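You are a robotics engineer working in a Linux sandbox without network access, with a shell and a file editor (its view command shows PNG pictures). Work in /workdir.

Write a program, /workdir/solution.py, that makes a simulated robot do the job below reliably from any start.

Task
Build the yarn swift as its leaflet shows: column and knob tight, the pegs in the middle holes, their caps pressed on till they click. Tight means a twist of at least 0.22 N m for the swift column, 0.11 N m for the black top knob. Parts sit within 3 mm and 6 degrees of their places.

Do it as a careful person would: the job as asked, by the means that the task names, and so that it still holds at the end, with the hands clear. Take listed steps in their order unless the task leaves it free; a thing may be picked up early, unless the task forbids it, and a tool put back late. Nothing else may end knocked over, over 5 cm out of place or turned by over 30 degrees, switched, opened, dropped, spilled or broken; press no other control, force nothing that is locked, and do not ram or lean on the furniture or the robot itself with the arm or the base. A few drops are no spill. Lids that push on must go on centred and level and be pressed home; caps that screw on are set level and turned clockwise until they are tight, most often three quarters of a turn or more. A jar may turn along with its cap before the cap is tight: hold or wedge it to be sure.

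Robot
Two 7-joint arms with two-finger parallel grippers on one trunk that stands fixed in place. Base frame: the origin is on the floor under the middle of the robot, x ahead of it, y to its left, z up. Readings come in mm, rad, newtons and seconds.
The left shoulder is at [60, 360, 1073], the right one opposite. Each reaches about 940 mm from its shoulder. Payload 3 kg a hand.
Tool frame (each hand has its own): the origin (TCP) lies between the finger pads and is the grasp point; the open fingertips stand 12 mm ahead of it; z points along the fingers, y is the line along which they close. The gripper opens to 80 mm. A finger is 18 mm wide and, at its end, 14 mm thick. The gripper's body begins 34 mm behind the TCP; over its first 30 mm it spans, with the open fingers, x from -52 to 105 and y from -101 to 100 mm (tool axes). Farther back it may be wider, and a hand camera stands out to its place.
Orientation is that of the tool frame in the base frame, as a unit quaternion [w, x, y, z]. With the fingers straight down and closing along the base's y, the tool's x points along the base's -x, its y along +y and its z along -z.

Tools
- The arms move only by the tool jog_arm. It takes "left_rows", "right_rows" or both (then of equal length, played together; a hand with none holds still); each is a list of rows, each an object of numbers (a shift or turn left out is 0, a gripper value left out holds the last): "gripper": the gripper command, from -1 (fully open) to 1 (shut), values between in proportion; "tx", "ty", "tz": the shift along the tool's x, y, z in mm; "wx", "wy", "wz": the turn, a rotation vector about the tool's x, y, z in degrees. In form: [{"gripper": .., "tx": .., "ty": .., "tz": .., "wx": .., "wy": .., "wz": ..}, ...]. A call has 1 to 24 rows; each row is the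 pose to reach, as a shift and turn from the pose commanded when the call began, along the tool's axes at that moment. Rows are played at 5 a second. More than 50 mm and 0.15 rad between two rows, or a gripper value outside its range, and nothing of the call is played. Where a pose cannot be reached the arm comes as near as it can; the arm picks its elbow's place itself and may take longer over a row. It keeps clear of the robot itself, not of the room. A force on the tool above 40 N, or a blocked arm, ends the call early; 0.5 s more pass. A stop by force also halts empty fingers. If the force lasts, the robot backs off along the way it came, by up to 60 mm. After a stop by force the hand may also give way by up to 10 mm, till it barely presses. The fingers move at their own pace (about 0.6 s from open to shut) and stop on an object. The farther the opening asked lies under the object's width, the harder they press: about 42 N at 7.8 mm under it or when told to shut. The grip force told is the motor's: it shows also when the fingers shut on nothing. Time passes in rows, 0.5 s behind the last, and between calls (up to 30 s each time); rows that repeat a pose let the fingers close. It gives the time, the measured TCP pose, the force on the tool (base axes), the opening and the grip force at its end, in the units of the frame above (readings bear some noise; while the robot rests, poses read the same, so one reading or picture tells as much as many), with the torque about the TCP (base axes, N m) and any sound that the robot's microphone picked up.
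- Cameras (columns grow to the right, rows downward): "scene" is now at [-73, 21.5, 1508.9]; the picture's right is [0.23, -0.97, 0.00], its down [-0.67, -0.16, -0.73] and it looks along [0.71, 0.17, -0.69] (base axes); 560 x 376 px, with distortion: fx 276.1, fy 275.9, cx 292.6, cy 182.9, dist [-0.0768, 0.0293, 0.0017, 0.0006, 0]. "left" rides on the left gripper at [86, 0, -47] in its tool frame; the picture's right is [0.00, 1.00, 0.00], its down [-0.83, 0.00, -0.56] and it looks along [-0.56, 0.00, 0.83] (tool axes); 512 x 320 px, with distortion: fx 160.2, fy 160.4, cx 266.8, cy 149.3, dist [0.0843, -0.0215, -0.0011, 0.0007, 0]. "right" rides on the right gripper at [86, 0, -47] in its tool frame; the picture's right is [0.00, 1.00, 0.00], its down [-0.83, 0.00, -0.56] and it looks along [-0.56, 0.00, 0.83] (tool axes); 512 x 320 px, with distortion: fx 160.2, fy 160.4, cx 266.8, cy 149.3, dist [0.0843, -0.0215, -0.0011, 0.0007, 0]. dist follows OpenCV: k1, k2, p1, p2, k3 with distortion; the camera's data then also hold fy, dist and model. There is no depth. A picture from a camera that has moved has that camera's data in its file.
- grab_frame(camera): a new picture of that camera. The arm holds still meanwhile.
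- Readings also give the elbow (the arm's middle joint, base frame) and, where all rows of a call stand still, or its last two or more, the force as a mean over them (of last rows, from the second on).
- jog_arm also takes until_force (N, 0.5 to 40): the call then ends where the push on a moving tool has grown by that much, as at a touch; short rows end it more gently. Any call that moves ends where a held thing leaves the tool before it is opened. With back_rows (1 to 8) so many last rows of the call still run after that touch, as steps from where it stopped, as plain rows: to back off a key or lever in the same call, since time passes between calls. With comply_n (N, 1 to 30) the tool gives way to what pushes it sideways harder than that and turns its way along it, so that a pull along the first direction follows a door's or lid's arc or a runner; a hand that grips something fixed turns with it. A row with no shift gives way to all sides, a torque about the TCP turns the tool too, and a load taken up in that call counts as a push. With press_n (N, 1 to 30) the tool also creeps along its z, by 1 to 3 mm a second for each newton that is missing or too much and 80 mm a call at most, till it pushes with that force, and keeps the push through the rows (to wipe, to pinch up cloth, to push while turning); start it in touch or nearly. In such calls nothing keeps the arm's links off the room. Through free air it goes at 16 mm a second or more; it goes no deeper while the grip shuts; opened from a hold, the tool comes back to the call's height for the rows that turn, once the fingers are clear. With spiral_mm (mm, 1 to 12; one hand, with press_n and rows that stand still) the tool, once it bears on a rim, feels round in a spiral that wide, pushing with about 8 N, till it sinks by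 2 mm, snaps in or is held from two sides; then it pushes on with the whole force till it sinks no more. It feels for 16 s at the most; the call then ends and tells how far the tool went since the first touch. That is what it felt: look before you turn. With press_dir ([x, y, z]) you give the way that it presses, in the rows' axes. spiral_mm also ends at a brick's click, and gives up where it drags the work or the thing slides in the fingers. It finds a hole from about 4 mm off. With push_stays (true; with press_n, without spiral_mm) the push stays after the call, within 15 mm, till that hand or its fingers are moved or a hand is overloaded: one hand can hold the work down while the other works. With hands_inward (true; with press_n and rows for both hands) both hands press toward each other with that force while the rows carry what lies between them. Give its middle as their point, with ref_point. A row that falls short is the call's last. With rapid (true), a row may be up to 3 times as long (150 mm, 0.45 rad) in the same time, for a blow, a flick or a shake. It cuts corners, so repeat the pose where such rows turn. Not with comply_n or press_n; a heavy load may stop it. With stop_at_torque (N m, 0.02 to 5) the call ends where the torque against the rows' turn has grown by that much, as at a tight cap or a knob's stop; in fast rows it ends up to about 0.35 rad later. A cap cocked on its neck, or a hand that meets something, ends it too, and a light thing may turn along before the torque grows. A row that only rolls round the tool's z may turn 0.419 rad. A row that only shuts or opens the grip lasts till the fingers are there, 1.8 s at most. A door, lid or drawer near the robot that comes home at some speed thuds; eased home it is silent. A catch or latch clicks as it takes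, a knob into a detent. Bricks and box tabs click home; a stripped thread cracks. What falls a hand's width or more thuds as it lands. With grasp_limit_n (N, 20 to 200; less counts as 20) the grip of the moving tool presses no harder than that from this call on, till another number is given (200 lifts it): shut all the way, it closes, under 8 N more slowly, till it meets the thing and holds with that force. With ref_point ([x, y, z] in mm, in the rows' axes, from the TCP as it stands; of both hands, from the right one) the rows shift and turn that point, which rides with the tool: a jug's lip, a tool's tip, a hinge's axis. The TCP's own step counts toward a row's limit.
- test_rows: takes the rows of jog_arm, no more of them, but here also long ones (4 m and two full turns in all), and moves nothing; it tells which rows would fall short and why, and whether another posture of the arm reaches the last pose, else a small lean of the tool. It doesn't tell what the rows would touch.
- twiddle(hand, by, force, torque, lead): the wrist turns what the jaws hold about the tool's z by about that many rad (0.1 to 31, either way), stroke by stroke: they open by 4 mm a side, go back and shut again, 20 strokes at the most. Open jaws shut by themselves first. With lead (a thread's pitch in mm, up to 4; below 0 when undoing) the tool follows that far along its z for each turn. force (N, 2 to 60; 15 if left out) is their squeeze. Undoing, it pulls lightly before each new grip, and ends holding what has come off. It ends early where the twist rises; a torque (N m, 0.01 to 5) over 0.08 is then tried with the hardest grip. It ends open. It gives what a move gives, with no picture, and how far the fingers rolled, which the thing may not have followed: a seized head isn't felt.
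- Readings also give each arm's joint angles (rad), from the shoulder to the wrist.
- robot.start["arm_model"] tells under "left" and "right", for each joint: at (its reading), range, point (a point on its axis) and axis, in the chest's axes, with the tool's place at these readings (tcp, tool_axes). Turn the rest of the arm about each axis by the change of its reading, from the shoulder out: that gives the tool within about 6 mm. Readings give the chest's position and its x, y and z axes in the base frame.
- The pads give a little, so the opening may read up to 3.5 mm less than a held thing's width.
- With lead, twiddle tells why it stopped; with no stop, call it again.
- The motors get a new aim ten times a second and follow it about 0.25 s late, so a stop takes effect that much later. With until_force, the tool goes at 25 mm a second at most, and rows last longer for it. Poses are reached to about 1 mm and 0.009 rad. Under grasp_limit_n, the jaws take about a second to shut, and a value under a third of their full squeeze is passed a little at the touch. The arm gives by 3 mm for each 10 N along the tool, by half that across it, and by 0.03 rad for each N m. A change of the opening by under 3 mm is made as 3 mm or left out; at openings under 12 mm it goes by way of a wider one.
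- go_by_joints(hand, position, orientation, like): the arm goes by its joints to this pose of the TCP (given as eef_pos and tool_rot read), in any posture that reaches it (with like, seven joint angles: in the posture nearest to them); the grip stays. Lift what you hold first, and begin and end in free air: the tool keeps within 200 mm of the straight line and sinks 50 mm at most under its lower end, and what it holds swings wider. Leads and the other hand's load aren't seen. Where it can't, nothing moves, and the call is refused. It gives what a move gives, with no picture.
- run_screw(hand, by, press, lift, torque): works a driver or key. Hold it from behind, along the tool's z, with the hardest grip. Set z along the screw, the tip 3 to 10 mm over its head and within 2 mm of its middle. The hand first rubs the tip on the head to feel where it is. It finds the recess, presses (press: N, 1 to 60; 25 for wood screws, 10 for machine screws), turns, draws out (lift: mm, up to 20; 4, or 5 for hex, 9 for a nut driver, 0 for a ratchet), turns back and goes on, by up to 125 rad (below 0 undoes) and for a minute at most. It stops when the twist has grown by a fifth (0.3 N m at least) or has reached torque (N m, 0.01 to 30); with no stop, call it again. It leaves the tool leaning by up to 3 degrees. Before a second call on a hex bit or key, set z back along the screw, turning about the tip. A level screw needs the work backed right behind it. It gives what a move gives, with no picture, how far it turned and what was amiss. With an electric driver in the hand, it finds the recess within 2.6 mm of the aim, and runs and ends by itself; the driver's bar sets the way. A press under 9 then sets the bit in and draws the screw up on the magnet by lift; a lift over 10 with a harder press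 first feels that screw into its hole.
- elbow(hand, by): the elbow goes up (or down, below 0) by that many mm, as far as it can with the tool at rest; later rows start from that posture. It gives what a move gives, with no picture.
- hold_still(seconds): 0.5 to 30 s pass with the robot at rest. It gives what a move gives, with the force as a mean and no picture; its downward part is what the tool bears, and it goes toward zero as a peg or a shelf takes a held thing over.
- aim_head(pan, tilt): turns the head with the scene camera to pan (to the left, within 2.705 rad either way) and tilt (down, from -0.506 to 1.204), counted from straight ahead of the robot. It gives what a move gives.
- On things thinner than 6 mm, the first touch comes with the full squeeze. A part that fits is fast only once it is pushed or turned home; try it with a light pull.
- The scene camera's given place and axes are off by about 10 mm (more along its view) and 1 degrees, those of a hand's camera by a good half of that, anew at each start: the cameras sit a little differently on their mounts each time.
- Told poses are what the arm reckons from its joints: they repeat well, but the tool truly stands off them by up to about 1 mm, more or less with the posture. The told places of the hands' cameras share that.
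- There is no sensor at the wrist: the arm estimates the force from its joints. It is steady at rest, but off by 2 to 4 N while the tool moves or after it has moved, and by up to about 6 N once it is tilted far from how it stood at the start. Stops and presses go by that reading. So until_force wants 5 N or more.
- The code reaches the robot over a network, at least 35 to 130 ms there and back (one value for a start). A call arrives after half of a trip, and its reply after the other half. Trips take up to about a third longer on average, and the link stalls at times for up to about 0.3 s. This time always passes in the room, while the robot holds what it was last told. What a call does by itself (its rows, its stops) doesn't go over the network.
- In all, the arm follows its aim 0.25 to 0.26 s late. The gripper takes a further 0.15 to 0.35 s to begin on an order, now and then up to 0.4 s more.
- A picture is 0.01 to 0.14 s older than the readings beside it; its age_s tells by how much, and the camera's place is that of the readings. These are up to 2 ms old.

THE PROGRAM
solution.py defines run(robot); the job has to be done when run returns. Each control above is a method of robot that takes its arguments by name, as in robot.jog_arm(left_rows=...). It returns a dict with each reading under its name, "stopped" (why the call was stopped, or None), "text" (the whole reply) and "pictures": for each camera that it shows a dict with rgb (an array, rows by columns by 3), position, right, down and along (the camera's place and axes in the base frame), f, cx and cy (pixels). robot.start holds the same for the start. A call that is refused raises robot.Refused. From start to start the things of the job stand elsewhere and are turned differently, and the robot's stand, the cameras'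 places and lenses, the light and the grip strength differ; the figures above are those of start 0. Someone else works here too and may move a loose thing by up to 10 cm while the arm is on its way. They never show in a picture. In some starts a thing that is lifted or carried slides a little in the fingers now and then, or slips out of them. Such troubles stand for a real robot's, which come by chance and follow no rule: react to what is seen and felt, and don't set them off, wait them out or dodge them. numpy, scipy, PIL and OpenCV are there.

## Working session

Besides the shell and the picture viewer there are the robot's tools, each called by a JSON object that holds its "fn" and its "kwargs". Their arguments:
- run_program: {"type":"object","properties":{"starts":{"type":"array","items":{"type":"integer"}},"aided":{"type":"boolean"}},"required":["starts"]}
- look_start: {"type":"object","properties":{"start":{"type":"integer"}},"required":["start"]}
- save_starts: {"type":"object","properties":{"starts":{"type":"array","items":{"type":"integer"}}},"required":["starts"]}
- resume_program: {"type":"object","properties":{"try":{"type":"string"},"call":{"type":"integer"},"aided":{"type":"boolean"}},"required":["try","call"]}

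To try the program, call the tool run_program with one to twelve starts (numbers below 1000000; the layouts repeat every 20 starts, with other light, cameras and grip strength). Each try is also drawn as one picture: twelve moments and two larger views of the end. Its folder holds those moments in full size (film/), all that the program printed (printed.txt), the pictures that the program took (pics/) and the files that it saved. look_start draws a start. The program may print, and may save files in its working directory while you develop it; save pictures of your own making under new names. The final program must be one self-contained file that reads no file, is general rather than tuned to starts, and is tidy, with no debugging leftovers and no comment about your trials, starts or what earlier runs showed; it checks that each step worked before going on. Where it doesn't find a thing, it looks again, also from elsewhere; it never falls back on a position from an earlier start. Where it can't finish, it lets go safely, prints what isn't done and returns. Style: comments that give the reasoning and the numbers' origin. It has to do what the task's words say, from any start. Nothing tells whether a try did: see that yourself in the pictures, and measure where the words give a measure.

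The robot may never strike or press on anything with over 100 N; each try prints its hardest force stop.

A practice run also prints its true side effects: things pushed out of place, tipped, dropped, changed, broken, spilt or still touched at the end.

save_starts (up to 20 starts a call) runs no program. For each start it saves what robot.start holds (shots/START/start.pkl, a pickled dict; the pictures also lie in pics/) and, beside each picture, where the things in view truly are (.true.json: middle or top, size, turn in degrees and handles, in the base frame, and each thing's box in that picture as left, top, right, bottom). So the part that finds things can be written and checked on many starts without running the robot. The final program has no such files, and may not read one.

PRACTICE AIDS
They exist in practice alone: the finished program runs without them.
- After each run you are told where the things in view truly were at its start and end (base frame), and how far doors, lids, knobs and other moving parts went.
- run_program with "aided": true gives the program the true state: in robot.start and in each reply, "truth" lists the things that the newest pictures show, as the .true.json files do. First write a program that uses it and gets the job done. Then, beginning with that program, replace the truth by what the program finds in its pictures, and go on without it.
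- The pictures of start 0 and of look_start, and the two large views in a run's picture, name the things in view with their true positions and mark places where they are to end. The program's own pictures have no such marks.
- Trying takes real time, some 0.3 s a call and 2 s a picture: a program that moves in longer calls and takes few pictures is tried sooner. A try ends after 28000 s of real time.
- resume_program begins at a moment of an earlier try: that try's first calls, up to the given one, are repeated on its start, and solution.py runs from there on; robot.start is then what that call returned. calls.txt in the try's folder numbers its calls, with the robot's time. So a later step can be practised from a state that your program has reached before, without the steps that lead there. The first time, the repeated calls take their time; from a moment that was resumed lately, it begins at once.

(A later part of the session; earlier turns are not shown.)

```bash
cd /workdir; cat src/e_table.py src/f_find.py
```

```text
# ---------------------------------------------------------------------------- finding the bench

def bench_candidates(views, count=3):
    """Likeliest poses of the bench, with their scores.  The pictures are flattened onto the
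    top's plane, where its front and side edges and the leaflet's foot form a known figure
    round a plain grey field with some reddish wood in it."""
    step, half = 5.0, 900.0
    centre = np.array([700.0, 100.0])
    grid = plane_grid(flat(*centre), (-half, half), (-half, half), step)
    size = grid.shape[0]
    fields, cover = np.zeros((size, size, 6), np.float32), np.zeros((size, size), np.float32)
    for view in views:
        image, valid = view.rectify(grid, cv2.GaussianBlur(np.log(view.rgb + 12), (0, 0), 0.7))
        valid = cv2.erode(valid.astype(np.uint8), np.ones((3, 3))).astype(np.float32)
        gx, gy = (cv2.Sobel(image, cv2.CV_32F, *d).mean(-1) / 8 for d in ((0, 1), (1, 0)))
        # Faint and strong edges count nearly alike: the light varies a great deal.
        power = gx * gx + gy * gy + 0.025 ** 2
        grey = np.exp(-(np.ptp(image, axis=-1) / 0.35) ** 2) * 0.025 ** 2 / power
        red = image[..., 0] - image[..., 1]
        wood = np.clip((red - np.median(red[valid > 0]) - 0.15) / 0.1, 0, 1)
        layers = [(gx * gx - gy * gy) / power, 2 * gx * gy / power,
                  gx / np.sqrt(power + 0.06 ** 2), gy / np.sqrt(power + 0.06 ** 2), grey, wood]
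        fields += np.stack(layers, -1) * valid[..., None]
        cover += valid
    fields /= np.maximum(cover, 1.5)[..., None]

    def mean_over(image, x_range, y_range):
        """For each place of the bench's corner, the mean over a box of the bench's frame."""
        (x0, x1), (y0, y1) = ([int(round(v / step)) for v in r] for r in (x_range, y_range))
        mean = cv2.blur(image, (y1 - y0 + 1, x1 - x0 + 1), anchor=(0, 0),
                        borderType=cv2.BORDER_CONSTANT)
        return np.roll(mean, (-x0, -y0), (0, 1))

    found = []
    for yaw in np.arange(-70, 70.1, 1.5) * DEG:
        c, s = math.cos(yaw), math.sin(yaw)
        middle = size / 2
        warp = np.array([[c, s, middle * (1 - c - s)], [-s, c, middle * (1 - c + s)]])
        f = [cv2.warpAffine(fields[..., k], warp, (size, size), flags=cv2.WARP_INVERSE_MAP
                            | cv2.INTER_LINEAR) for k in range(6)]
        across = f[0] * math.cos(2 * yaw) + f[1] * math.sin(2 * yaw)
        front, side = (cv2.blur(m, (3, 3)) for m in (across, -across))
        foot = cv2.blur(f[2] * c + f[3] * s, (3, 3))
        score = (mean_over(front, (0, 0), (0, TABLE_WIDTH))
                 + 2 * mean_over(foot, (LEAFLET_X, LEAFLET_X), LEAFLET_Y)
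                 + mean_over(side, (0, 450), (0, 0))
                 + mean_over(side, (0, 450), (TABLE_WIDTH, TABLE_WIDTH))
                 + mean_over(f[4], (10, LEAFLET_X - 10), (10, TABLE_WIDTH - 10)))
        # The feet and the rack cover about a tenth of the top's right and middle.
        for y_range in ((60, 250), (250, 480)):
            score += 7 * np.minimum(mean_over(f[5], (60, 300), y_range), 0.07)
        score = score[:-int(TABLE_DEPTH / step), :-int(TABLE_WIDTH / step)]
        i, j = np.unravel_index(score.argmax(), score.shape)
        corner = centre + rot(UP * yaw)[:2, :2] @ (np.array([i, j]) * step - half)
        found.append((float(score[i, j]), flat(*corner, yaw)))
    best = []
    for score, frame in sorted(found, key=lambda item: -item[0]):
        if all(apart(frame, other) > 90 for _, other in best):
            best.append((score, frame))
    return best[:count]


# ---------------------------------------------------------------------------- finding the parts

LYING_FLAT = np.array([6, 6, 0, 0, 0, 4 * DEG])   # the play of a thing on the bench
FROM_AFAR, FROM_NEAR = (8, 5, 3, 2, 1.5), (3, 3, 2, 1.5)    # search reaches of a fit, in pixels


def leaflet_on(frame, lean):
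    return Thing(LEAFLET, frame @ pose((LEAFLET_X + 1, sum(LEAFLET_Y) / 2, 0), rot((0, lean, 0))))


def footprint(kind, step=6.0):
    """Points all over the ground that a part covers, in its own frame."""
    length, width, _ = kind.size
    x, y = (np.linspace(-s / 2, s / 2, math.ceil(s / step) + 1) for s in (length, width))
    points = np.array([(a, b, 0.0) for a in x for b in y])
    if not kind.is_bar:
        points *= (width / 2 / np.maximum(np.linalg.norm(points, axis=1), width / 2))[:, None]
    return points


def overlaps(thing, other, depth=3.0):
    """Whether two things would stand in each other by more than that."""
    if abs(thing.place[2] - other.place[2]) > 30:
        return False
    points = apply(inv(other.pose) @ thing.pose, footprint(thing.kind))[:, :2]
    half = np.array(other.kind.size[:2]) / 2 - depth
    if other.kind.is_bar:
        return bool((np.abs(points) < half).all(1).any())
    return bool((np.linalg.norm(points, axis=1) < half[0]).any())


def guesses(views, bench, kind, count):
    """Places where a part's colour stands out in its size and form, once the pictures are
    flattened onto planes through that part."""
    step, start = 3.0, -30.0
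    length, width, height = kind.size
    total = cover = 0.0
    for level in {COLUMN: (8, 22, 36), PEG: (35, 55, 75)}.get(kind, [0.8 * height]):
        grid = plane_grid(bench.frame, (start, TABLE_DEPTH + 10), (start, TABLE_WIDTH + 30), step,
                          level)
        for view in views:
            image, valid = view.rectify(grid, view.likeness(kind.colour))
            valid[valid] = ~hidden_by(bench.leaflet, view.camera[:3, 3], grid[valid], 2.0)
            weight = valid / dot(*[grid - view.camera[:3, 3]] * 2)[..., 0]
            total, cover = total + weight * image, cover + weight
    mean = (total / (cover + 1e-6)).astype(np.float32)
    span = math.ceil((length / 2 + 12) / step)
    x, y = np.mgrid[-span:span + 1, -span:span + 1] * step
    yaws = np.arange(0, 180, 3) * DEG if kind.is_bar else [0.0]
    scores = []
    for yaw in yaws:
        c, s = math.cos(yaw), math.sin(yaw)
        beyond = (np.maximum(np.abs(c * x + s * y) - length / 2, np.abs(c * y - s * x) - width / 2)
                  if kind.is_bar else np.hypot(x, y) - width / 2)
        inner, outer = beyond < -1, (beyond > 2) & (beyond < 11)
        scores.append(cv2.filter2D(mean, -1, inner / inner.sum() - outer / outer.sum()))
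    score, yaw = np.max(scores, 0), np.take(yaws, np.argmax(scores, 0))
    score[:, int((TABLE_WIDTH + 12 - start) / step):] = 0    # the neighbour's table
    peaks = np.argwhere((score == cv2.dilate(score, np.ones((9, 9)))) & (score > 0.04))
    found = []
    for peak in sorted(map(tuple, peaks), key=lambda peak: -score[peak]):
        guess = Thing(kind, bench.frame @ flat(*(start + step * np.array(peak)), yaw[peak], 0))
        if len(found) < count and not any(overlaps(guess, other, 6.0) for other in found):
            found.append(guess)
    return found


def nearest_views(views, thing, count=5):
    shown = [view for view in views if view.project(thing.place[None])[1][0]]
    return sorted(shown, key=lambda view: math.dist(view.camera[:3, 3], thing.place))[:count]


def find(views, bench, kinds, scene):
    """Looks for one part of each listed kind that stands free on the bench.  All guesses are
    fitted and compete, so that a place goes to the kind that explains it best."""
    rated = []
    for kind in dict.fromkeys(kinds):
        for thing in guesses(views, bench, kind, kinds.count(kind) + (3 if kind.is_bar else 7)):
            if not any(overlaps(thing, other, 6.0) for other in scene):
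                near = nearest_views(views, thing)
                adjust(near, [[thing]], scene, LYING_FLAT, reaches=FROM_AFAR)
                rated.append((*support(near, thing, scene), thing))
    found, wanted = [], list(kinds)
    for score, seen, thing in sorted(rated, key=lambda item: -item[0]):
        free = not any(overlaps(thing, other) for other in scene + found)
        if thing.kind in wanted and score > 0.25 and seen > 8 and free:
            wanted.remove(thing.kind)
            found.append(thing)
    return found


def find_rack(views, bench, scene):
    """The rack with its four pegs, or nothing.  The pegs hide much of it, so it is found by
    them: any two neighbours in the row leave three ways to place it."""
    tips = guesses(views, bench, PEG, 14)
    rated = []
    for a, b in itertools.combinations(tips, 2):
        step = b.place - a.place
        if abs(np.linalg.norm(step) - RACK_PITCH) < 7:
            for middle in (a.place + k * step for k in (-0.5, 0.5, 1.5)):
                rack = Thing(RACK, flat(*middle[:2], math.atan2(step[1], step[0])))
                pegs = [Thing(PEG, rack.pose @ pose((x, 0, 6))) for x in RACK_HOLES]
                votes = sum(min(apart(peg.pose, tip.pose) for tip in tips) < 9 for peg in pegs)
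                if (not any(overlaps(rack, other) for other in scene)
                        and all(apart(rack.pose, group[0].pose) > 9 for _, group in rated)):
                    rated.append((votes, [rack, *pegs]))
    best, best_score = [], 0.25
    for _, group in sorted(rated, key=lambda item: -item[0])[:4]:
        near = nearest_views(views, group[0], 7)
        adjust(near, [group], scene + group, LYING_FLAT, reaches=FROM_AFAR)
        score = min(support(near, thing, scene + group)[0] for thing in group[1:])
        if score > best_score:
            best, best_score = group, score
    return best
```

```bash
cd /workdir; cat src/g_arm.py src/h_room.py
```

```text
# ---------------------------------------------------------------------------- the arms

DOWN = np.diag([-1.0, 1.0, -1.0])
# From the arm model: shoulder to elbow, elbow to wrist, wrist to the tool's axis, along that
# axis to the TCP, and the angle between the elbow-wrist line and the forearm's own axis.
UPPER_ARM, FOREARM, WRIST_OFFSET, TOOL_LENGTH, FOREARM_KINK = 326.6, 392.8, 88.0, 207.0, 0.211
ROLL_MIDDLE, ROLL_HALF_RANGE = -0.785, 2.862
ROW_TURN, ROW_ROLL = 0.14, 0.40    # just under jog_arm's limits for one row


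def tool_pose(position, yaw, tilt=0.0):
    """Fingers down with the camera facing along `yaw`; a positive tilt raises the camera."""
    return pose(position, rot(UP * yaw) @ rot((0, tilt, 0)) @ DOWN)


def yaw_and_lean(m):
    """A tool's orientation as a turn about the vertical and then a lean (rotation vector)."""
    axis = cross(-UP, m[:3, 2])
    lean = unit(axis) * math.atan2(np.linalg.norm(axis), -m[2, 2])
    level = rot(-lean) @ m[:3, :3]
    return math.atan2(-level[1, 0], -level[0, 0]), lean


@dataclass
class Posture:
    wrist: np.ndarray
    elbow: np.ndarray
    wrist_axis: np.ndarray
    slack: np.ndarray    # how far the arm is from being stretched
    bend: np.ndarray
    roll: np.ndarray     # from the middle of the last joint's range

    def possible(self, slack):
        return ((self.slack > slack) & (self.slack < 480) & (self.bend > -0.4) & (self.bend < 2.8)
                & (np.abs(self.roll) < ROLL_HALF_RANGE - 0.2))


class Hand:
    """One arm: what it can reach, its readings and its elementary moves."""

    def __init__(self, robot, name):
        self.robot, self.name = robot, name
        self.side = 1 if name == "left" else -1
        self.shoulder = np.array([60.0, 360.0 * self.side, 1073.0])
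        self.mount = NOMINAL_MOUNT.copy()
        self.load = None               # the part that it holds, posed in the tool's frame
        self.read(robot.start)
        self.aim = self.pose.copy()    # the commanded pose, from which jog_arm's rows count

    def posture(self, poses):
        """Wrist and elbow places, the wrist's axis, its bend and the last joint's roll, with
        the elbow up."""
        x, z = poses[..., :3, 0], poses[..., :3, 2]
        flange = poses[..., :3, 3] - TOOL_LENGTH * z - self.shoulder
        offset = in_plane = unit(cross(z, cross(UP, unit(flange * (1, 1, 0)))))
        for _ in range(3):
            wrist = flange - WRIST_OFFSET * offset
            span, along = np.linalg.norm(wrist, axis=-1, keepdims=True), unit(wrist)
            up = unit(UP - along[..., 2:] * along)
            angle = np.arccos(np.clip((FOREARM ** 2 + span ** 2 - UPPER_ARM ** 2)
                                      / (2 * FOREARM * span), -1, 1))
            axis = np.cos(angle + FOREARM_KINK) * along - np.sin(angle + FOREARM_KINK) * up
            across = axis - dot(axis, z) * z
            sign = np.where(dot(across, in_plane) < 0, -1, 1)
            offset = unit(sign * across + 0.1 * in_plane)
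        elbow = wrist - FOREARM * (np.cos(angle) * along - np.sin(angle) * up)
        bend = sign * np.arccos(np.clip(dot(axis, z), -1, 1))
        roll = self.side * np.arctan2(dot(cross(offset, x), z), -dot(offset, x))
        return Posture(wrist + self.shoulder, elbow + self.shoulder, cross(offset, z),
                       UPPER_ARM + FOREARM - span[..., 0], bend[..., 0],
                       wrap(roll[..., 0] - ROLL_MIDDLE))

    def reaches(self, poses, slack=0.0):
        return self.posture(poses).possible(slack)

    def bearing(self, point):
        return math.atan2(point[1] - self.shoulder[1], point[0] - self.shoulder[0])

    def between(self, start, end, step, step_turn=ROW_TURN):
        """Poses along a straight move that eases in and out.  The hand turns the way round
        that its last joint allows."""
        (yaw, lean), (end_yaw, end_lean) = yaw_and_lean(start), yaw_and_lean(end)
        rolls = self.posture(np.array([start, end])).roll
        expected = (self.side * (rolls[1] - rolls[0])
                    + wrap(self.bearing(end[:3, 3]) - self.bearing(start[:3, 3])))
        turn = expected + wrap(end_yaw - yaw - expected)
        shift = end[:3, 3] - start[:3, 3]
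        rows = max(np.linalg.norm(shift) / step,
                   math.hypot(turn, np.linalg.norm(end_lean - lean)) / step_turn)
        steps = [1.0] if rows <= 0.5 else [0.5] + [1.0] * math.ceil(rows - 1) + [0.5]
        return [pose(start[:3, 3] + f * shift,
                     rot(lean + f * (end_lean - lean)) @ rot(UP * (yaw + f * turn)) @ DOWN)
                for f in np.cumsum(steps) / sum(steps)]

    def read(self, reply):
        w, *xyz = reply[self.name + "_tool_rot"]
        self.pose = pose(reply[self.name + "_eef_pos"], Rotation.from_quat([*xyz, w]).as_matrix())
        self.opening = reply[self.name + "_opening"]
        self.force = np.array(reply[self.name + "_ft_force"], float)
        self.twist = reply[self.name + "_wrist_torque"][2]
        self.elbow = np.array(reply[self.name + "_elbow"], float)
        self.stopped, self.text = reply["stopped"], reply["text"]

    def send(self, rows, **options):
        self.read(self.robot.jog_arm(**{self.name + "_rows": rows}, **options))

    def play(self, poses, width=None, **options):
        """Goes through the poses; False if the robot stopped on the way."""
        while poses:
            # 21 rows keep the turn of one call under half a revolution.
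            batch, poses = poses[:21], poses[21:]
            rows = []
            for step in inv(self.aim) @ np.array(batch):
                values = [*step[:3, 3], *rotvec(step) / DEG]
                rows.append(dict(zip(("tx", "ty", "tz", "wx", "wy", "wz"), map(float, values))))
            if width is not None:
                rows[0]["gripper"] = 1 - width / 40
            self.send(rows, **options)
            self.aim = self.pose.copy() if self.stopped else batch[-1]
            if self.stopped:
                return False
        return True

    def error(self, goal):
        """Distance from a pose, with a degree counted as a millimetre."""
        off = inv(goal) @ self.pose
        return max(np.linalg.norm(off[:3, 3]), np.linalg.norm(rotvec(off)) / DEG)

    def move(self, *goals, step=40.0, width=None, **options):
        """A move through free air by straight legs; raises Trouble if it doesn't get there."""
        poses = []
        for start, end in zip((self.aim, *goals), goals):
            # The arm lags behind its aim; a row's rest at each corner keeps it from cutting across.
            if not np.allclose(start, end, atol=1e-3) or not poses:
                poses += poses[-1:] + self.between(start, end, step)
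        for _ in range(3):
            if not self.play(poses, width, **options):
                raise Trouble(f"the {self.name} hand was stopped: {self.stopped}")
            if self.error(goals[-1]) < 2.0:
                # The arm rests within half a millimetre of its aim, either way, so leaning the
                # reckoned aim toward the readings averages both the scatter and the drift out.
                off = inv(self.aim) @ self.pose
                self.aim = self.aim @ pose(0.3 * off[:3, 3], rot(0.3 * rotvec(off)))
                return
            self.aim = self.pose.copy()
            poses = self.between(self.aim, goals[-1], min(step, 15.0))
            poses.append(poses[-1])
        raise Trouble(f"the {self.name} hand fell short by {self.error(goals[-1]):.0f} mm")

    def glide(self, goal, step, **options):
        """A slow, straight move that may end against something."""
        return self.play(self.between(self.aim, goal, step) + [goal], **options)

    def lag(self):
        """How far the hand is held up over its aim."""
        return self.pose[2, 3] - self.aim[2, 3]

    def roll(self, angle, advance=0.0):
        """Turns about the tool's axis (clockwise from above) and advances along it."""
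        count = max(math.ceil(abs(angle) / ROW_ROLL), 1)
        self.send([{"wz": angle / DEG * k / count, "tz": advance * k / count}
                   for k in range(1, count + 1)])
        self.aim = self.aim @ pose((0, 0, advance), rot(UP * angle))
        if self.stopped:
            self.aim = self.pose.copy()
            raise Trouble(f"the {self.name} hand was stopped: {self.stopped}")

    def roll_to(self, goal):
        """Goes to an upright pose that differs from the present one mostly by a roll."""
        rolls = self.posture(np.array([self.aim, goal])).roll
        self.roll(self.side * (rolls[0] - rolls[1]))
        self.move(goal, step=5)

    def mean_twist(self, count=8):
        """The torque against a clockwise turn; single readings scatter by 0.06 N m."""
        twists = []
        for _ in range(count):
            self.read(self.robot.hold_still(seconds=0.5))
            twists.append(self.twist)
        return np.mean(twists)

    def holds(self, kind):
        """The pads give, so a held part reads up to 3.5 mm narrower than it is."""
        return -4 < self.opening - kind.grip_width < 2

    def grip(self, width=0.0, limit=200.0):
        self.send([{"gripper": 1 - width / 40}], grasp_limit_n=limit)

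    def look(self):
        return View(self.robot.grab_frame(camera=self.name)["pictures"][self.name], self)


# ---------------------------------------------------------------------------- keeping clear

def box_points(xs, ys, zs):
    return np.array(list(itertools.product(xs, ys, zs)), float)


# Points on the gripper in the tool's frame: palm, its far corners, the plug on one side, and
# the camera with its bracket on the other.  The wrist and forearm are taken as balls.
BODY_POINTS = np.vstack([box_points((-21, -7, 7, 21), np.linspace(-101, 101, 17), (-34,)),
                         box_points((-24, 24), np.linspace(-101, 101, 13), (-70, -105)),
                         box_points((-30, 30), (60, 93), (-145,)),
                         box_points((-53, -38), (-16, 0, 16), (-45, -77)),
                         box_points((36, 52), (-12, 0, 12), (-55,)),
                         box_points((66, 80, 95, 110), (-15, 0, 15), (-31, -68))])
FINGER_GAP, BODY_GAP, BALL = 1.5, 5.0, 53.0    # the least that is kept; a ball's radius is 50
# The next table holds another kit.  Its nearest tall parts (x, y, radius; up to 115 high) and its
# leaflet, measured in the bench's frame:
NEXT_KIT = ((107, 727, 20), (197, 714, 20), (278, 724, 13))
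NEXT_LEAFLET = pose((306, 946, 0), rot((0, 7 * DEG, 0)))
CELL, MAP_X, MAP_Y = 2.5, (-250.0, 600.0), (-350.0, 950.0)


@functools.lru_cache
def finger_points(opening):
    half = opening / 2
    one = np.vstack([box_points((-9, -3, 3, 9), (half, half + 7, half + 14), (12,)),
                     box_points((-10, 0, 10), (half, half + 16), (0, -8)),
                     box_points((-11, 0, 11), (half + 22,), (-16,)),
                     box_points((-11, 0, 11), (half + 27,), (-26,))])
    return np.vstack([one, one * (1, -1, 1)])


class Bench:
    """The bench with what stands fixed round it, as height maps for fingers, body and balls:
    each obstacle is widened by the gap to be kept, plus a margin."""

    def __init__(self, frame, leaflet, margin):
        self.frame, self.leaflet, self.margin = frame, leaflet, margin
        grid = plane_grid(np.eye(4), MAP_X, MAP_Y, CELL)
        x, y = grid[..., 0], grid[..., 1]
        self.maps = np.zeros((3, *x.shape), np.float32)
        for height, gap in zip(self.maps, np.add((FINGER_GAP, BODY_GAP, BALL), 2 * margin)):
            height[y > TABLE_WIDTH + 20 - gap] = 30
            height[y > TABLE_WIDTH + 85 - gap] = 70
            for post_x, post_y, radius in NEXT_KIT:
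                height[np.hypot(x - post_x, y - post_y) < radius + gap] = 120
            for sheet in (inv(frame) @ leaflet.pose, NEXT_LEAFLET):
                local = apply(inv(flat(*sheet[:2, 3], yaw_of(sheet), 0)), grid)
                beside = np.maximum(np.abs(local[..., 1]) - LEAFLET.size[1] / 2, 0)
                back = local[..., 0] + 2 + np.sqrt(np.maximum(gap ** 2 - beside ** 2, 0))
                face = np.minimum(back / math.tan(max(tilt_of(sheet) - DEG, DEG)), 310)
                np.maximum(height, face * (beside < gap), out=height)
            height[x > TABLE_DEPTH + 5 - gap] = 2000    # the wall
        self.maps[2] += BALL

    def tight(self):
        return Bench(self.frame, self.leaflet, 0.0)


@functools.lru_cache(maxsize=200)
def relief(kind, pose_bytes, margin):
    """The three height maps of a part at a pose in the bench's frame, and the window of the
    bench's maps that they belong in."""
    pieces, m = [], np.frombuffer(pose_bytes).reshape(4, 4)
    for low, high, is_round in kind.shape.solids:
        corners = apply(m, box_points(*zip(low, high)))
        upright = is_round and tilt_of(m) < 0.2
        outline = corners.mean(0, keepdims=True) if upright else corners
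        pieces.append((corners[:, 2].max(), (outline[:, :2] - (MAP_X[0], MAP_Y[0])) / CELL,
                       upright * (high[0] - low[0]) / 2 + margin))
    spread, pad = np.vstack([outline for _, outline, _ in pieces]), (BALL + margin + 20) / CELL
    size = np.diff([MAP_X, MAP_Y])[:, 0] / CELL
    first = np.clip(spread.min(0) - pad, 0, size - 1).astype(int)
    last = np.clip(spread.max(0) + pad, 1, size).astype(int)
    maps = np.zeros((3, *(last - first)), np.float32)
    # A ball's underside is followed in steps.
    rings = (0, 18, 30, 39, 46, 50, BALL)
    layers = ([(FINGER_GAP, 0)], [(BODY_GAP, 0)],
              [(outer, math.sqrt(BALL ** 2 - inner ** 2)) for inner, outer in zip(rings, rings[1:])])
    for height, steps in zip(maps, layers):
        grown = [(top + up, outline, (radius + gap) / CELL)
                 for top, outline, radius in pieces for gap, up in steps]
        for top, outline, radius in sorted(grown, key=lambda piece: piece[0]):
            cells = ((outline - first)[:, ::-1] * 16).astype(np.int32)
            if len(cells) == 1:
                cv2.circle(height, cells[0].tolist(), int(radius * 16), top, -1, shift=4)
            else:
                hull = cv2.convexHull(cells)
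                cv2.fillConvexPoly(height, hull, top, shift=4)
                cv2.polylines(height, [hull], True, top, max(round(2 * radius), 1), shift=4)
    return maps, (slice(None), *map(slice, first, last))


class Room:
    """The bench with some things on it.  Nothing is taken to overhang, so whatever is clear at
    a pose is also clear all the way up from it."""

    def __init__(self, bench, things):
        self.bench, self.into, self.maps = bench, inv(bench.frame), bench.maps.copy()
        for thing in things:
            maps, window = relief(thing.kind, (self.into @ thing.pose).tobytes(), bench.margin)
            np.maximum(self.maps[window], maps, out=self.maps[window])

    def headroom(self, points, layer):
        """Least height of each row of points (in the bench's frame) over what is under them."""
        height = self.maps[layer]
        i, j = ((points[..., k] * (1 / CELL) + (0.5 - low / CELL)).astype(np.int32).clip(0, n - 1)
                for k, low, n in zip((0, 1), (MAP_X[0], MAP_Y[0]), height.shape))
        return (points[..., 2] - height.take(i * height.shape[1] + j)).min(-1)

    def riding(self, poses, points, layer):
        """The same for points that ride on each of some poses."""
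        m = (self.into @ poses)[:, :3].astype(np.float32)
        spread = m.reshape(-1, 4) @ np.vstack([points.T, np.ones(len(points))]).astype(np.float32)
        return self.headroom(spread.reshape(-1, 3, len(points)).transpose(0, 2, 1), layer)

    def clear(self, hand, poses, opening, slack=4.0, above=0.0, load=None):
        """Which tool poses a hand can take with that much room left under it and under the
        points of its load."""
        arm = hand.posture(poses)
        good = arm.possible(slack)
        # The wrist's housing and the forearm's bridge stand out to the arm's left.
        back = unit(arm.elbow - arm.wrist)
        balls = [arm.wrist + a * arm.wrist_axis + b * back
                 for a, b in ((-10, 0), (30, 0), (75, 0), (60, 80), (60, 160), (0, 260))]
        balls += [poses[:, :3, 3] - z * poses[:, :3, 2] for z in (160, 210, 260)]
        good &= self.headroom(apply(self.into, np.stack(balls, 1)), 2) > above
        for points, layer, least in ((finger_points(opening), 0, above),
                                     (BODY_POINTS, 1, above + 5), (load, 1, above)):
            if points is not None and good.any():
                good[good] = self.riding(poses[good], points, layer) > least
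        return good

    def route(self, hand, goal, opening, load=None):
        """Corners of a way for the hand: up, across as low as is clear, and down.  If the
        leaflet or the arm's reach forbids that, the way bends toward the front of the bench."""
        start = hand.aim
        lowest = max(min(start[2, 3], goal[2, 3]), TABLE_Z + 50)
        front = -self.bench.frame[:3, 0]
        for back, level in itertools.product((0, 50, 100, 160, 240), lowest + np.arange(0, 330, 22)):
            ends = [drawn_in(hand, raised(m, max(level - m[2, 3], 0))) for m in (start, goal)]
            bends = [shifted(m, back * front) for m in ends] if back else []
            for corners in ([ends[0], *bends, ends[1]], [ends[0], *bends[:1], ends[1]],
                            [ends[0], *bends[1:], ends[1]])[:3 if back else 1]:
                way = [m for a, b in zip(corners, corners[1:]) for m in hand.between(a, b, 12, 0.07)]
                if self.clear(hand, np.array(corners[:1] + way), opening, 2.0, 18.0, load).all():
                    return corners + [goal]
        raise Trouble(f"no clear way for the {hand.name} hand")


def drawn_in(hand, m, slack=5.0):
    """The pose, pulled toward the shoulder as far as it takes to reach it."""
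    for _ in range(3):
        short = max(slack - hand.posture(m).slack, 0)
        m = shifted(m, -1.05 * short * heading(hand.bearing(m[:3, 3])))
    return m
```

```bash
cd /workdir; cat src/i_plan.py src/j_swift.py src/k_survey.py
```

```text
# ---------------------------------------------------------------------------- planning

# The leaflet's steps, with each part's seats in the studded foot's frame.  The heights follow
# from the parts: feet 22, column 40, ring 6, arms 20; the knob stops on the spindle's shoulder.
QUARTERS = [k * math.pi / 2 for k in range(4)]
SEATS = {STUDDED_FOOT: [flat(0, 0, 0, 0)], CROSS_FOOT: [flat(0, 0, math.pi / 2, 0)],
         COLUMN: [flat(0, 0, 0, 22)], RING: [flat(0, 0, 0, 62)], PALE_ARM: [flat(0, 0, 0, 68)],
         DARK_ARM: [flat(0, 0, math.pi / 2, 68)], WASHER: [flat(0, 0, 0, 88)],
         KNOB: [flat(0, 0, 0, 93)],
         PEG: [flat(*PEG_CIRCLE * heading(a)[:2], a, 76) for a in QUARTERS],
         CAP: [flat(*PEG_CIRCLE * heading(a)[:2], a, 148) for a in QUARTERS]}
ORDER = list(SEATS)
YAWS = np.arange(24) * 15 * DEG
TURNS = np.array([flat(0, 0, yaw, 0) for yaw in YAWS])
DRAG_LEANS = ((0, 0), (-20, 0), (20, 0), (35, 0), (0, 12), (0, -12))    # tilt and roll in degrees
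SPOTS = box_points(range(30, 360, 20), range(30, 650, 20), [0])


@functools.cache
def grips(kind):
    """Upright tool poses that hold a part fit for mounting, in the part's frame."""
    return TURNS[::12 if kind.is_bar else 1] @ tool_pose((0, 0, kind.grip_height), 0)


def leaning_grip(kind, tilt, stretch):
    """A grip on a round part by a hand that leans, to reach farther or to clear something.  The
    part stays 4.5 inside the pads' edges; with `stretch` it is as far out as that allows."""
    c, s = math.cos(tilt), abs(math.sin(tilt))
    height = max(kind.grip_height, 12 * c + 9 * s + 0.5)
    top = max(high[2] for low, high, _ in kind.shape.solids if high[0] - low[0] > kind.grip_width - 1)
    # These count outward from the fingertip's lowest corner.
    middle, least = 9 * c - 12 * s, 4.5 * (1 - s)
    most = min(18 * c - 4.5, (top - 4 - (height - 12 * c - 9 * s)) * c / (s + 1e-6))
    out = max(least, most if stretch else min(middle, most))
    return tool_pose(((out - middle) * (1 if tilt > 0 else -1), 0, height), 0, tilt)


@functools.cache
def moving_grips(kind):
    """Ways to take a part just to move it: (how, tool poses in its frame, their costs)."""
    if not kind.is_bar:
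        tilts = (0, -8, -13, -18, -23, -30, -37, 10, 18, 25, 31, 37, 43, 47, 51)
        styles = [(leaning_grip(kind, tilt * DEG, stretch), abs(tilt) + 25 * stretch)
                  for tilt in tilts for stretch in (False, True)]
        turns = np.array([flat(0, 0, yaw, 0) for yaw in np.arange(0, 360, 3) * DEG])
        return [("carry", *zip(*[(turns @ grip, cost) for grip, cost in styles]))]
    # Where the hand has no room at a bar's middle, it takes it farther out or leaning, with the
    # fingertips 10 under its top.  The bar would swing in such a grip, so it is dragged.
    end, drags = kind.size[0] / 2 - 6, []
    for x, (tilt, roll) in itertools.product(np.linspace(-end, end, 21), DRAG_LEANS):
        tips = tool_pose((x, 0, kind.size[2] - 10 + 9 * abs(math.sin(tilt * DEG))), 0, tilt * DEG)
        drags.append((tips @ pose(rotation=rot((roll * DEG, 0, 0))) @ pose((0, 0, -12)),
                      40 + abs(x) / 3 + abs(tilt) + 5 * abs(roll)))
    return [("carry", [TURNS[::12] @ tool_pose((0, 0, 13), 0)], [0]),
            ("drag", *zip(*[(TURNS[::12] @ grip, cost) for grip, cost in drags]))]


@functools.cache
def ground(kind, margin, height=0.0):
    """Points of a part's underside, widened by a margin."""
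    points = footprint(kind, 10.0)
    return points * (1 + 2 * margin / np.array([*kind.size[:2], 1])) + height * UP


def on_bench(bench, poses, points):
    spread = (inv(bench.frame) @ poses)[:, :2] @ np.insert(points, 3, 1, axis=1).T
    return (spread.min((1, 2)) > 0) & (spread[:, 1].max(1) < TABLE_WIDTH)


def opening_for(kind, bench):
    return kind.grip_width + 8 + 3 * bench.margin


def cramped(good, span):
    """For each pose of a round of turns, how near the blocked ones are."""
    return sum(~np.roll(good, k, -1) / abs(k) for k in range(-span, span + 1) if k)


@dataclass
class Move:
    hand: Hand
    thing: Thing
    target: Thing        # the same part where it is to go
    opening: float
    start: np.ndarray    # the tool's pose at either end
    end: np.ndarray
    how: str             # "mount", "carry" or "drag"

    def way(self):
        """Poses of the part wherever the move has it down on the bench."""
        start, end = self.thing.pose, self.target.pose
        turn = wrap(yaw_of(end) - yaw_of(start))
        return np.array([pose(start[:3, 3] + f * (end - start)[:3, 3], rot(UP * f * turn) @ start[:3, :3])
                         for f in np.linspace(0, 1, 18 if self.how == "drag" else 2)])


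class Plan:
    """Decides what to do next.  The bench is crowded and partly beyond an upright hand's reach,
    so it looks ahead to each part's turn; a part that couldn't be mounted from where it lies
    is first moved to where it can."""

    def __init__(self, bench, hands, fixed, loose, seats):
        self.bench, self.hands, self.fixed, self.loose, self.seats = bench, hands, fixed, loose, seats
        self.known = {}    # mounting moves, by what stands on the bench

    def after(self, move):
        plan = copy.copy(self)
        plan.loose = [thing for thing in self.loose if thing is not move.thing]
        if move.how == "mount":
            plan.fixed = self.fixed + [move.target]
            plan.seats = [seat for seat in self.seats if seat is not move.target]
        else:
            plan.loose.append(move.target)
        return plan

    def things_at(self, kind):
        """What else stands there at a kind's turn; of pegs and caps, any may be the last."""
        step, many = ORDER.index(kind), len(SEATS[kind]) > 1
        return (self.fixed + [seat for seat in self.seats if ORDER.index(seat.kind) < step + many]
                + [thing for thing in self.loose if ORDER.index(thing.kind) > step - many])

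    def best(self, room, hand, poses, opening, cost=0.0):
        """The clear pose among a round of turns that is farthest from blocked ones, or None."""
        good = room.clear(hand, poses, opening)
        if not good.any():
            return None
        cost = cost + cramped(good, 2) + 0.2 * np.abs(hand.posture(poses).roll)
        return poses[np.argmin(np.where(good, cost, np.inf))]

    def placings(self, seat, room):
        """For each hand that can work at a seat, the tool's pose there."""
        kind = seat.kind
        if kind.is_bar:
            wings = ground(kind, 6, 1)
            if room.riding(seat.pose[None], wings[np.abs(wings[:, 0]) > 34], 1)[0] < 0:
                return {}
        poses = raised(seat.pose, 14 if kind in (CROSS_FOOT, DARK_ARM) else 3) @ grips(kind)
        # The camera judges sideways offsets best, and along the arms the fingers can feel.
        askew = 4 * np.abs(TURNS[:, 1, 0]) if kind in (PEG, CAP) else 0.0
        ends = {hand: self.best(room, hand, poses, opening_for(kind, self.bench), askew)
                for hand in self.hands}
        return {hand: end for hand, end in ends.items() if end is not None}

    def in_the_way(self, kind, poses, margin):
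        """Where a part would lie on the ground of feet that are laid before its turn."""
        feet = [seat for seat in self.seats if seat.kind in ORDER[:min(2, ORDER.index(kind))]]
        return Room(self.bench, feet).riding(poses, ground(kind, margin, 1), 1) < 0

    def mounts(self, kind, things):
        """Moves that mount as many parts of a kind as possible, each on a seat of its own."""
        room, opening = Room(self.bench, self.things_at(kind)), opening_for(kind, self.bench)
        seats = [(seat, self.placings(seat, room)) for seat in self.seats if seat.kind is kind]
        covered = self.in_the_way(kind, np.array([thing.pose for thing in things]), 5)
        options = []
        for thing, is_covered in zip(things, covered):
            starts = {hand: self.best(room, hand, thing.pose @ grips(kind), opening)
                      for hand in self.hands if not is_covered}
            options.append([[Move(hand, thing, seat, opening, starts[hand], end, "mount")
                             for hand, end in ends.items() if starts.get(hand) is not None]
                            for seat, ends in seats])
        return max(([row[k][0] for row, k in zip(options, order) if row[k]]
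                    for order in itertools.permutations(range(len(seats)), len(things))), key=len)

    def ready(self):
        """The mounting moves that will be possible as things lie now."""
        moves = []
        for kind in ORDER:
            things = [thing for thing in self.loose if thing.kind is kind]
            key = frozenset([*self.things_at(kind), *things, len(things)])
            if things and key not in self.known:
                self.known[key] = self.mounts(kind, things)
            moves += self.known[key] if things else []
        return moves

    def waiting(self):
        ready = {move.thing for move in self.ready()}
        return sorted((thing for thing in self.loose if thing not in ready),
                      key=lambda thing: ORDER.index(thing.kind))

    def holds(self, thing, others):
        """The best ways for each hand to move a thing from among others, as (hand, tool pose,
        opening, how, cost), and the room that they fit in.  The margin is given up if need be."""
        for bench in (self.bench, self.bench.tight):
            room, found = Room(bench, [other for other in others if other is not thing]), []
            opening = opening_for(thing.kind, bench)
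            for hand, (how, styles, costs) in itertools.product(self.hands, moving_grips(thing.kind)):
                poses = (thing.pose @ np.array(styles)).reshape(-1, 4, 4)
                good = room.clear(hand, poses, opening, 2 * bench.margin).reshape(len(styles), -1)
                cost = np.array(costs)[:, None] + 5 * cramped(good, 5 * (not thing.kind.is_bar))
                cost = np.where(good, cost, np.inf).ravel()
                found += [(hand, poses[k].copy(), opening, how, cost[k])
                          for k in np.argsort(cost)[:4 if how == "drag" else 1] if cost[k] < np.inf]
            if found:
                break
        return found, room

    def spot_costs(self, thing, poses, room):
        """How bad each place is for a thing: far, cramped, in the way or useless at its turn."""
        kind = thing.kind
        cost = np.linalg.norm(poses[:, :3, 3] - thing.place, axis=1) / 4
        for margin, penalty in ((5, np.inf), (14, 60), (24, 30)):
            points, live = ground(kind, margin, 1), np.isfinite(cost)
            cost[live] += np.where((room.riding(poses[live], points, 1) < 0)
                                   | ~on_bench(self.bench, poses[live], points), penalty, 0)
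        live = np.isfinite(cost)
        later = Room(self.bench, [other for other in self.things_at(kind) if other is not thing])
        taken = [move.target for move in self.ready() if move.thing is not thing]
        seats = [seat for seat in self.seats if seat.kind is kind and seat not in taken]
        tools = (poses[live, None] @ grips(kind)).reshape(-1, 4, 4)
        ways = sum((later.clear(hand, tools, opening_for(kind, self.bench) + 4, 15.0)
                    for hand in {hand for seat in seats for hand in self.placings(seat, later)}),
                   np.zeros(len(tools))).reshape(-1, len(grips(kind))).mean(1)
        cost[live] += (np.where(ways > 0, 150 * np.maximum(0.3 - ways, 0), 500)
                       + 700 * self.in_the_way(kind, poses[live], 12))
        return cost

    def relays(self, thing, spacing):
        """Moves of a thing to free places that lie that far apart, the most promising first."""
        kind = thing.kind
        holds, room = self.holds(thing, self.fixed + self.loose)
        if not holds:
            return
        places = apply(self.bench.frame, SPOTS).repeat(len(YAWS), 0)
        turns = np.tile(wrap(YAWS), len(SPOTS))

        def on_the_way(chosen, share):
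            poses = np.tile(np.eye(4), (len(places[chosen]), 1, 1))
            poses[:, :3, :3] = Rotation.from_rotvec(np.outer(share * turns[chosen], UP)).as_matrix()
            poses = poses @ pose(rotation=thing.pose[:3, :3])
            poses[:, :3, 3] = thing.place + share * (places[chosen] - thing.place)
            return poses

        poses = on_the_way(slice(None), 1.0)
        alike = poses.reshape(len(SPOTS), -1, 4, 4)[:, :12 if kind.is_bar else 1]
        cost = self.spot_costs(thing, alike.reshape(-1, 4, 4), room).reshape(len(SPOTS), -1)
        cost = np.tile(cost, len(YAWS) // cost.shape[1]).ravel()
        costs = []
        for hand, start, opening, how, extra in holds:
            grip, dragged = inv(thing.pose) @ start, how == "drag"
            good = np.isfinite(cost) & (np.abs(turns) < (1.6 if dragged else 4))
            good[good] = room.clear(hand, poses[good] @ grip, opening, 10.0)
            for share in np.arange(0.06, 1, 0.06) if dragged else ():
                way = on_the_way(good, share)
                good[good] = (room.clear(hand, way @ grip, opening, 0.0)
                              & (room.riding(way, ground(kind, 0, 1), 0) > 0))
            costs.append(np.where(good, cost + extra + (10 + 30 * dragged) * np.abs(turns), np.inf))
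        costs = np.array(costs)
        while np.isfinite(costs.min()):
            k, place = np.unravel_index(costs.argmin(), costs.shape)
            hand, start, opening, how, _ = holds[k]
            yield Move(hand, thing, Thing(kind, poses[place].copy()), opening, start,
                       poses[place] @ inv(thing.pose) @ start, how)
            costs[:, np.linalg.norm(places - places[place], axis=1) < spacing] = np.inf

    def allows(self, move, thing):
        """Whether a move can be made with that thing standing by."""
        room, way = Room(self.bench.tight, [thing]), move.way()
        return (room.clear(move.hand, way @ inv(way[0]) @ move.start, move.opening + 4, 0.0).all()
                and room.riding(way, ground(move.thing.kind, 4, 1), 0).min() > 0)

    def improves(self, move, by=1):
        return len(self.after(move).waiting()) <= len(self.waiting()) - by

    def remedy(self, thing):
        """Moves of a thing, one or else two, after which fewer parts wait."""
        for move in itertools.islice(self.relays(thing, 50), 3):
            if self.improves(move):
                return [move]
        for move in itertools.islice(self.relays(thing, 80), 3):
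            plan = self.after(move)
            for second in itertools.islice(plan.relays(move.target, 50), 1):
                if len(plan.after(second).waiting()) < len(self.waiting()):
                    return [move, second]
        return []

    def without(self, things):
        plan = copy.copy(self)
        plan.loose = [thing for thing in self.loose if thing not in things]
        return plan

    def ways_for(self, thing):
        """The moves that make a thing ready: none if it is, None if there are none."""
< truncated lines 285-291 >
...other: -apart(other.pose, thing.pose))
        moves = self.without(blockers).ways_for(thing)
        if moves is None:
            return None
        for other in list(blockers):
            plan = self.without([t for t in blockers if t is not other])
            still = all(self.allows(move, other) for move in moves) and plan.serves(moves, thing)
            again = moves if still else plan.ways_for(thing)
            if again is not None:
                moves = again
                blockers.remove(other)
        for other in reversed(blockers):
            rest = [t for t in blockers if t is not other]
            for move in itertools.islice(self.relays(other, 45), 25):
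                if (all(self.allows(later, move.target) for later in moves)
                        and self.after(move).without(rest).serves(moves, thing)
                        and self.improves(move, 0)):
                    return move
        return None

    def serves(self, moves, thing):
        """Whether a thing is ready after these moves of it."""
        plan = functools.reduce(Plan.after, moves, self)
        return (moves[-1].target if moves else thing) not in plan.waiting()

    def next_move(self):
        waiting = self.waiting()
        due = min(ORDER.index(thing.kind) for thing in self.loose)
        mount = next((move for move in self.ready() if move.thing.kind is ORDER[due]), None)
        hops = []
        for thing in waiting:
            moves = self.remedy(thing) if thing.kind is not PEG else []
            if len(moves) == 1:
                return moves[0]
            hops.append(moves)
        # The others may go on waiting, as the bench empties, unless this step builds over them.
        for thing, moves in zip(waiting, hops):
            if mount is None or not self.holds(thing, self.fixed + [mount.target])[0]:
                move = moves[0] if moves else self.make_room(thing)
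                if move:
                    return move
        return mount

    def rehearse(self, most):
        """The moves to the end, if it takes no more than that many besides mounting."""
        plan, moves = self, []
        while plan.loose:
            move = plan.next_move()
            if move is None or sum(m.how != "mount" for m in moves + [move]) > most:
                return None
            moves.append(move)
            plan = plan.after(move)
        return moves


def seats_at(site):
    return [Thing(kind, site @ seat, False) for kind in ORDER for seat in SEATS[kind]]


def choose_site(bench, hands, fixed, loose):
    """Where to build: the place from which the job can be rehearsed in the fewest moves."""
    foot = next(thing for thing in loose if thing.kind is STUDDED_FOOT)
    sites = np.array([foot.pose] + [bench.frame @ flat(x, y, yaw * DEG, 0) for x in range(105, 250, 15)
                                    for y in range(200, 540, 20) for yaw in range(0, 180, 15)])
    pegs = [thing for thing in loose if thing.kind is PEG]
    room = Room(bench, fixed + pegs)
    feet = [apply(SEATS[kind][0], ground(kind, 8, 1)) for kind in (STUDDED_FOOT, CROSS_FOOT)]
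    arms = np.vstack([apply(SEATS[kind][0], ground(kind, 10)) for kind in (PALE_ARM, DARK_ARM)])
    sites = sites[on_bench(bench, sites, np.vstack(feet))
                  & (room.riding(sites, np.vstack([*feet, arms]), 1) > 0)]

    def reach(hand, places):
        return hand.posture(np.array([tool_pose(m[:3, 3], 0) for m in places])).slack

    # Each peg needs a hand that reaches both it and a hole.
    can = sum((reach(hand, [raised(peg.pose, 57) for peg in pegs]) > 4)[:, None, None]
              & np.array([reach(hand, sites @ raised(seat, 57)) > 8 for seat in SEATS[PEG]])
              for hand in hands)
    matched = np.any([can[range(4), order].all(0) for order in itertools.permutations(range(4))], 0)
    sites = sites[matched & (reach(hands[0], sites) > 30)]
    # A first, rough count of the parts that would be built over.
    cost = np.linalg.norm(sites[:, :3, 3] - foot.place, axis=1) / 1000
    for thing in loose:
        step = ORDER.index(thing.kind)
        if thing.kind not in (STUDDED_FOOT, PEG):
            over = np.vstack([*feet[:step], *[arms * (1, 1, 0) + UP] * (step > 5)])
            cost += (Room(bench, [thing]).riding(sites, over, 1) < 0) * (1 + thing.kind.is_bar)
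    plans = []
    for site in sites[np.argsort(cost)]:
        if len(plans) < 30 and all(apart(site, other) > 35 or abs(yaw_of(inv(other) @ site)) > 0.4
                                   for other, _ in plans):
            plans.append((site, Plan(bench, hands, fixed, loose, seats_at(site))))
    best, most = None, 12
    for count, (site, plan) in enumerate(sorted(plans, key=lambda item: len(item[1].waiting()))):
        if best is not None and (len(plan.waiting()) > most or count > 5):
            break
        moves = plan.rehearse(most)
        if moves:
            best, most = site, len(moves) - len(loose) - 1
    return best


# ---------------------------------------------------------------------------- the swift

# What each part sits on, and how far it can shift and turn there: the holes and notches are
# about 0.8 wider than what goes in them, and the arms spin and rock on the ring.
BEARERS = {CROSS_FOOT: [STUDDED_FOOT], COLUMN: [STUDDED_FOOT], RING: [COLUMN], PALE_ARM: [COLUMN],
           DARK_ARM: [PALE_ARM], WASHER: [COLUMN], KNOB: [COLUMN], PEG: [PALE_ARM, DARK_ARM],
           CAP: [PEG]}
PLAY = {kind: np.array([0.3, 0.3, 0.2, 0, 0, 0]) for kind in ORDER} | {
    STUDDED_FOOT: np.array([4, 4, 0.3, 0, 0, 3 * DEG]),
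    CROSS_FOOT: np.array([0.3, 0.3, 0.2, 0, 0, DEG]),
    PALE_ARM: np.array([0.3, 0.3, 0.3, DEG, DEG, 4 * DEG]),
    DARK_ARM: np.array([0.2, 0.2, 0.2, 0, 0.5 * DEG, DEG]),
    PEG: np.array([0.3, 0.3, 0.3, 2 * DEG, 2 * DEG, 0])}


class Swift:
    """All seats of the swift, filled or not, each riding on the part that bears it."""

    def __init__(self, site):
        self.parts = seats_at(site)
        self.foot, self.bearer, self.offset = self.parts[0], {}, {}
        for part in self.parts[1:]:
            offsets = {other: apply(inv(other.pose), part.place) for other in self.parts
                       if other.kind in BEARERS[part.kind]}
            bearer = min(offsets, key=lambda other: np.abs(offsets[other][:2]) @ (1, 2))
            self.bearer[part], self.offset[part] = bearer, offsets[bearer]

    def part(self, kind):
        return next(part for part in self.parts if part.kind is kind)

    def built(self):
        return [part for part in self.parts if part.present]

    def empty_seats(self):
        return [part for part in self.parts if not part.present]

    def with_riders(self, part):
        return [part] + [rider for other in self.parts if self.bearer.get(other) is part
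                         for rider in self.with_riders(other)]

    def move(self, part, new_pose):
        change = new_pose @ inv(part.pose)
        for rider in self.with_riders(part):
            rider.pose = change @ rider.pose

    def settle(self):
        """Puts each part in the middle of its play; only turns and the pegs' leans are kept."""
        self.move(self.foot, flat(*self.foot.place[:2], yaw_of(self.foot.pose)))
        for part, bearer in self.bearer.items():
            turn = inv(bearer.pose) @ part.pose
            turn = turn[:3, :3] if part.kind is PEG else rot(UP * yaw_of(turn))
            self.move(part, bearer.pose @ pose(self.offset[part], turn))

    def fit(self, views, scene, looser=0.0):
        """Corrects all poses.  If the feet or the arms don't fit, they have probably turned."""
        def fit_all():
            self.settle()
            best_fit(views, [self.with_riders(part) for part in self.built()], scene,
                     [PLAY[part.kind] + looser for part in self.built()], (FROM_NEAR, FROM_AFAR))

        fit_all()
        for kinds in ((STUDDED_FOOT, CROSS_FOOT), (PALE_ARM, DARK_ARM)):
            bars = [part for part in self.built() if part.kind in kinds]
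            if bars and max(support(views, bar, scene)[0] for bar in bars) < 0.3:
                known, turns = bars[0].pose, np.arange(-60, 31, 2) * DEG
                scores = []
                for turn in turns:
                    self.move(bars[0], known @ flat(0, 0, turn, 0))
                    scores.append(sum(tint(views, bar, scene) for bar in bars))
                self.move(bars[0], known @ flat(0, 0, turns[np.argmax(scores)], 0))
                fit_all()

    def askew(self):
        """How far the arms are turned from lying along the feet."""
        return wrap(yaw_of(self.part(PALE_ARM).pose) - yaw_of(self.foot.pose), math.pi / 2)


# ---------------------------------------------------------------------------- the survey

BARS = [CROSS_FOOT, STUDDED_FOOT, PALE_ARM, DARK_ARM]
SMALL_PARTS = [COLUMN, KNOB, RING, WASHER, CAP, CAP, CAP, CAP]
# Where each hand looks from, in the bench's frame: x, y, height and the camera's heading.
OVERVIEWS = {"left": ((90, 540, 230, 0), (110, 300, 230, 0), (260, 440, 180, 0)),
             "right": ((90, 230, 230, 0), (130, 20, 200, 0), (310, 60, 160, 10 * DEG))}
MORE_VIEWS = [(x, y, 150, yaw * DEG) for yaw in (0, 80, -80) for x in (270, 120)
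              for y in (70, 330, 590)]
UNSEEN = Kind("anything", Shape().bar(TABLE_DEPTH, TABLE_WIDTH, 95), None,
              (TABLE_DEPTH, TABLE_WIDTH, 95), 0, 0)


def parking(hand):
    """Beside the body, clear of the bench, of the other arm and of the head's view."""
    return tool_pose((360, 470 * hand.side, 1040), 0)


class Survey:
    """Finds the bench, calibrates the hands' cameras and finds every part."""

    def __init__(self, robot):
        self.robot = robot
        self.hands = [Hand(robot, name) for name in HANDS]
        self.bench, self.things, self.busy = None, [], None

    def scene(self):
        return [self.bench.leaflet, *self.things]

    def room(self, *left_out):
        return Room(self.bench, [t for t in self.things if t not in left_out])

    def unseen_room(self):
        """The room as it must be taken while any part may stand anywhere."""
        middle = self.bench.frame @ pose((TABLE_DEPTH / 2, TABLE_WIDTH / 2, 0))
        return Room(self.bench, self.things + [Thing(UNSEEN, middle)])

    def look(self, hand):
        return hand.look().balance(self.bench)

    def go(self, hand, goal, room, width=None):
        """Takes a hand to a pose, once the other one has made way."""
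        if self.busy not in (None, hand):
            self.park(room)
        self.busy = hand
        load = apply(hand.load.pose, ground(hand.load.kind, 0)) if hand.load else None
        first, *corners = room.route(hand, goal, max(hand.opening, width or 0), load)
        # The fingers only move once they are clear of everything.
        if apart(first, hand.aim) + abs(first[2, 3] - hand.aim[2, 3]) > 1:
            hand.move(first)
        hand.move(*corners, width=width)

    def park(self, room):
        if self.busy is not None:
            self.go(self.busy, parking(self.busy), room)
            self.busy = None

    def look_from(self, hand, x, y, height, yaw):
        """A picture from as near to this place as the hand can get; None if it can't."""
        room = self.unseen_room()
        goal = tool_pose(apply(self.bench.frame, (x, y, height)), yaw + yaw_of(self.bench.frame))
        goal = drawn_in(hand, goal, 25.0)
        for back, up in itertools.product((0, 30, 60, 100), (0, 30)):
            m = shifted(goal, up * UP - back * self.bench.frame[:3, 0])
            if room.clear(hand, m[None], 80, above=18.0)[0]:
                self.go(hand, m, room, 80)
                return [self.look(hand)]
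        return []

    def find_bench(self):
        views = [View(self.robot.start["pictures"]["scene"])]
        for hand in self.hands:
            views.append(View(self.robot.start["pictures"][hand.name], hand))
            hand.move(parking(hand), step=45.0)
        views[0] = View(self.robot.grab_frame(camera="scene")["pictures"]["scene"])
        score, frame = bench_candidates(views)[0]
        # Until the cameras are calibrated, the bench may be 30 mm off and the leaflet upright.
        self.bench = Bench(frame, leaflet_on(frame, 3 * DEG), 15.0)
        return score

    def calibrate(self, hand):
        """Fits the camera's mount.  As the wrist turns, a wrong mount makes the bars seem to
        move, and at a wrong height they seem too long or too short."""
        views = [v for place in OVERVIEWS[hand.name] for v in self.look_from(hand, *place)]
        frame, bars = self.bench.frame, []
        for kind in BARS:
            bars += [guess for guess in guesses(views, self.bench, kind, 3)
                     if not any(overlaps(guess, other) for other in bars)][:1]
        groups, scene = [[bar] for bar in bars], self.scene()
        adjust(views, groups, scene, 2 * LYING_FLAT, reaches=(8, 5))
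        x, y = (170, 420) if hand.name == "left" else (170, 240)
        bearing = hand.bearing(apply(frame, (x, y, 0))) - yaw_of(frame)
        for turn in (90, 0, -90, -180):
            views += self.look_from(hand, x, y, 130, bearing + hand.side * turn * DEG)
        adjust(views, groups, scene, 2 * LYING_FLAT, hand, (20, 14, 10, 7, 5, 3))
        return views

    def fit_bench(self, views):
        top, leaflet = Thing(BENCH, self.bench.frame), leaflet_on(self.bench.frame, 11 * DEG)
        scene = [leaflet, *self.things]
        adjust(views, [[top, leaflet]], scene, np.array([20, 20, 0, 0, 0, 3 * DEG]),
               reaches=(12, 8, 5, 3))
        adjust(views, [[leaflet]], scene, np.array([5, 8, 0, 0, 5 * DEG, DEG]),
               reaches=(12, 8, 5, 3, 2))
        adjust(views, [[top]], scene, LYING_FLAT)
        self.bench = Bench(top.pose, leaflet, 2.0)

    def find_parts(self, views):
        """Adds the parts that are still missing; returns the kinds that weren't found."""
        def missing(kinds):
            kinds = list(kinds)
            for thing in self.things:
                if thing.kind in kinds:
                    kinds.remove(thing.kind)
            return kinds

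        self.things += find(views, self.bench, missing(BARS), self.scene())
        if missing([RACK]):
            self.things += find_rack(views, self.bench, self.scene())
        self.things += find(views, self.bench, missing(SMALL_PARTS), self.scene())
        return missing([*BARS, RACK, *SMALL_PARTS])

    def survey(self):
        self.find_bench()
        views = []
        for hand in self.hands:
            views += self.calibrate(hand)
            self.fit_bench(views)
        missing = self.find_parts(views)
        for hand in self.hands:
            own = [view for view in views if view.hand is hand]
            groups = [[t] for t in self.things if t.kind is not RACK]
            adjust(own, groups, self.scene(), LYING_FLAT / 3, hand)
        return views, missing
```

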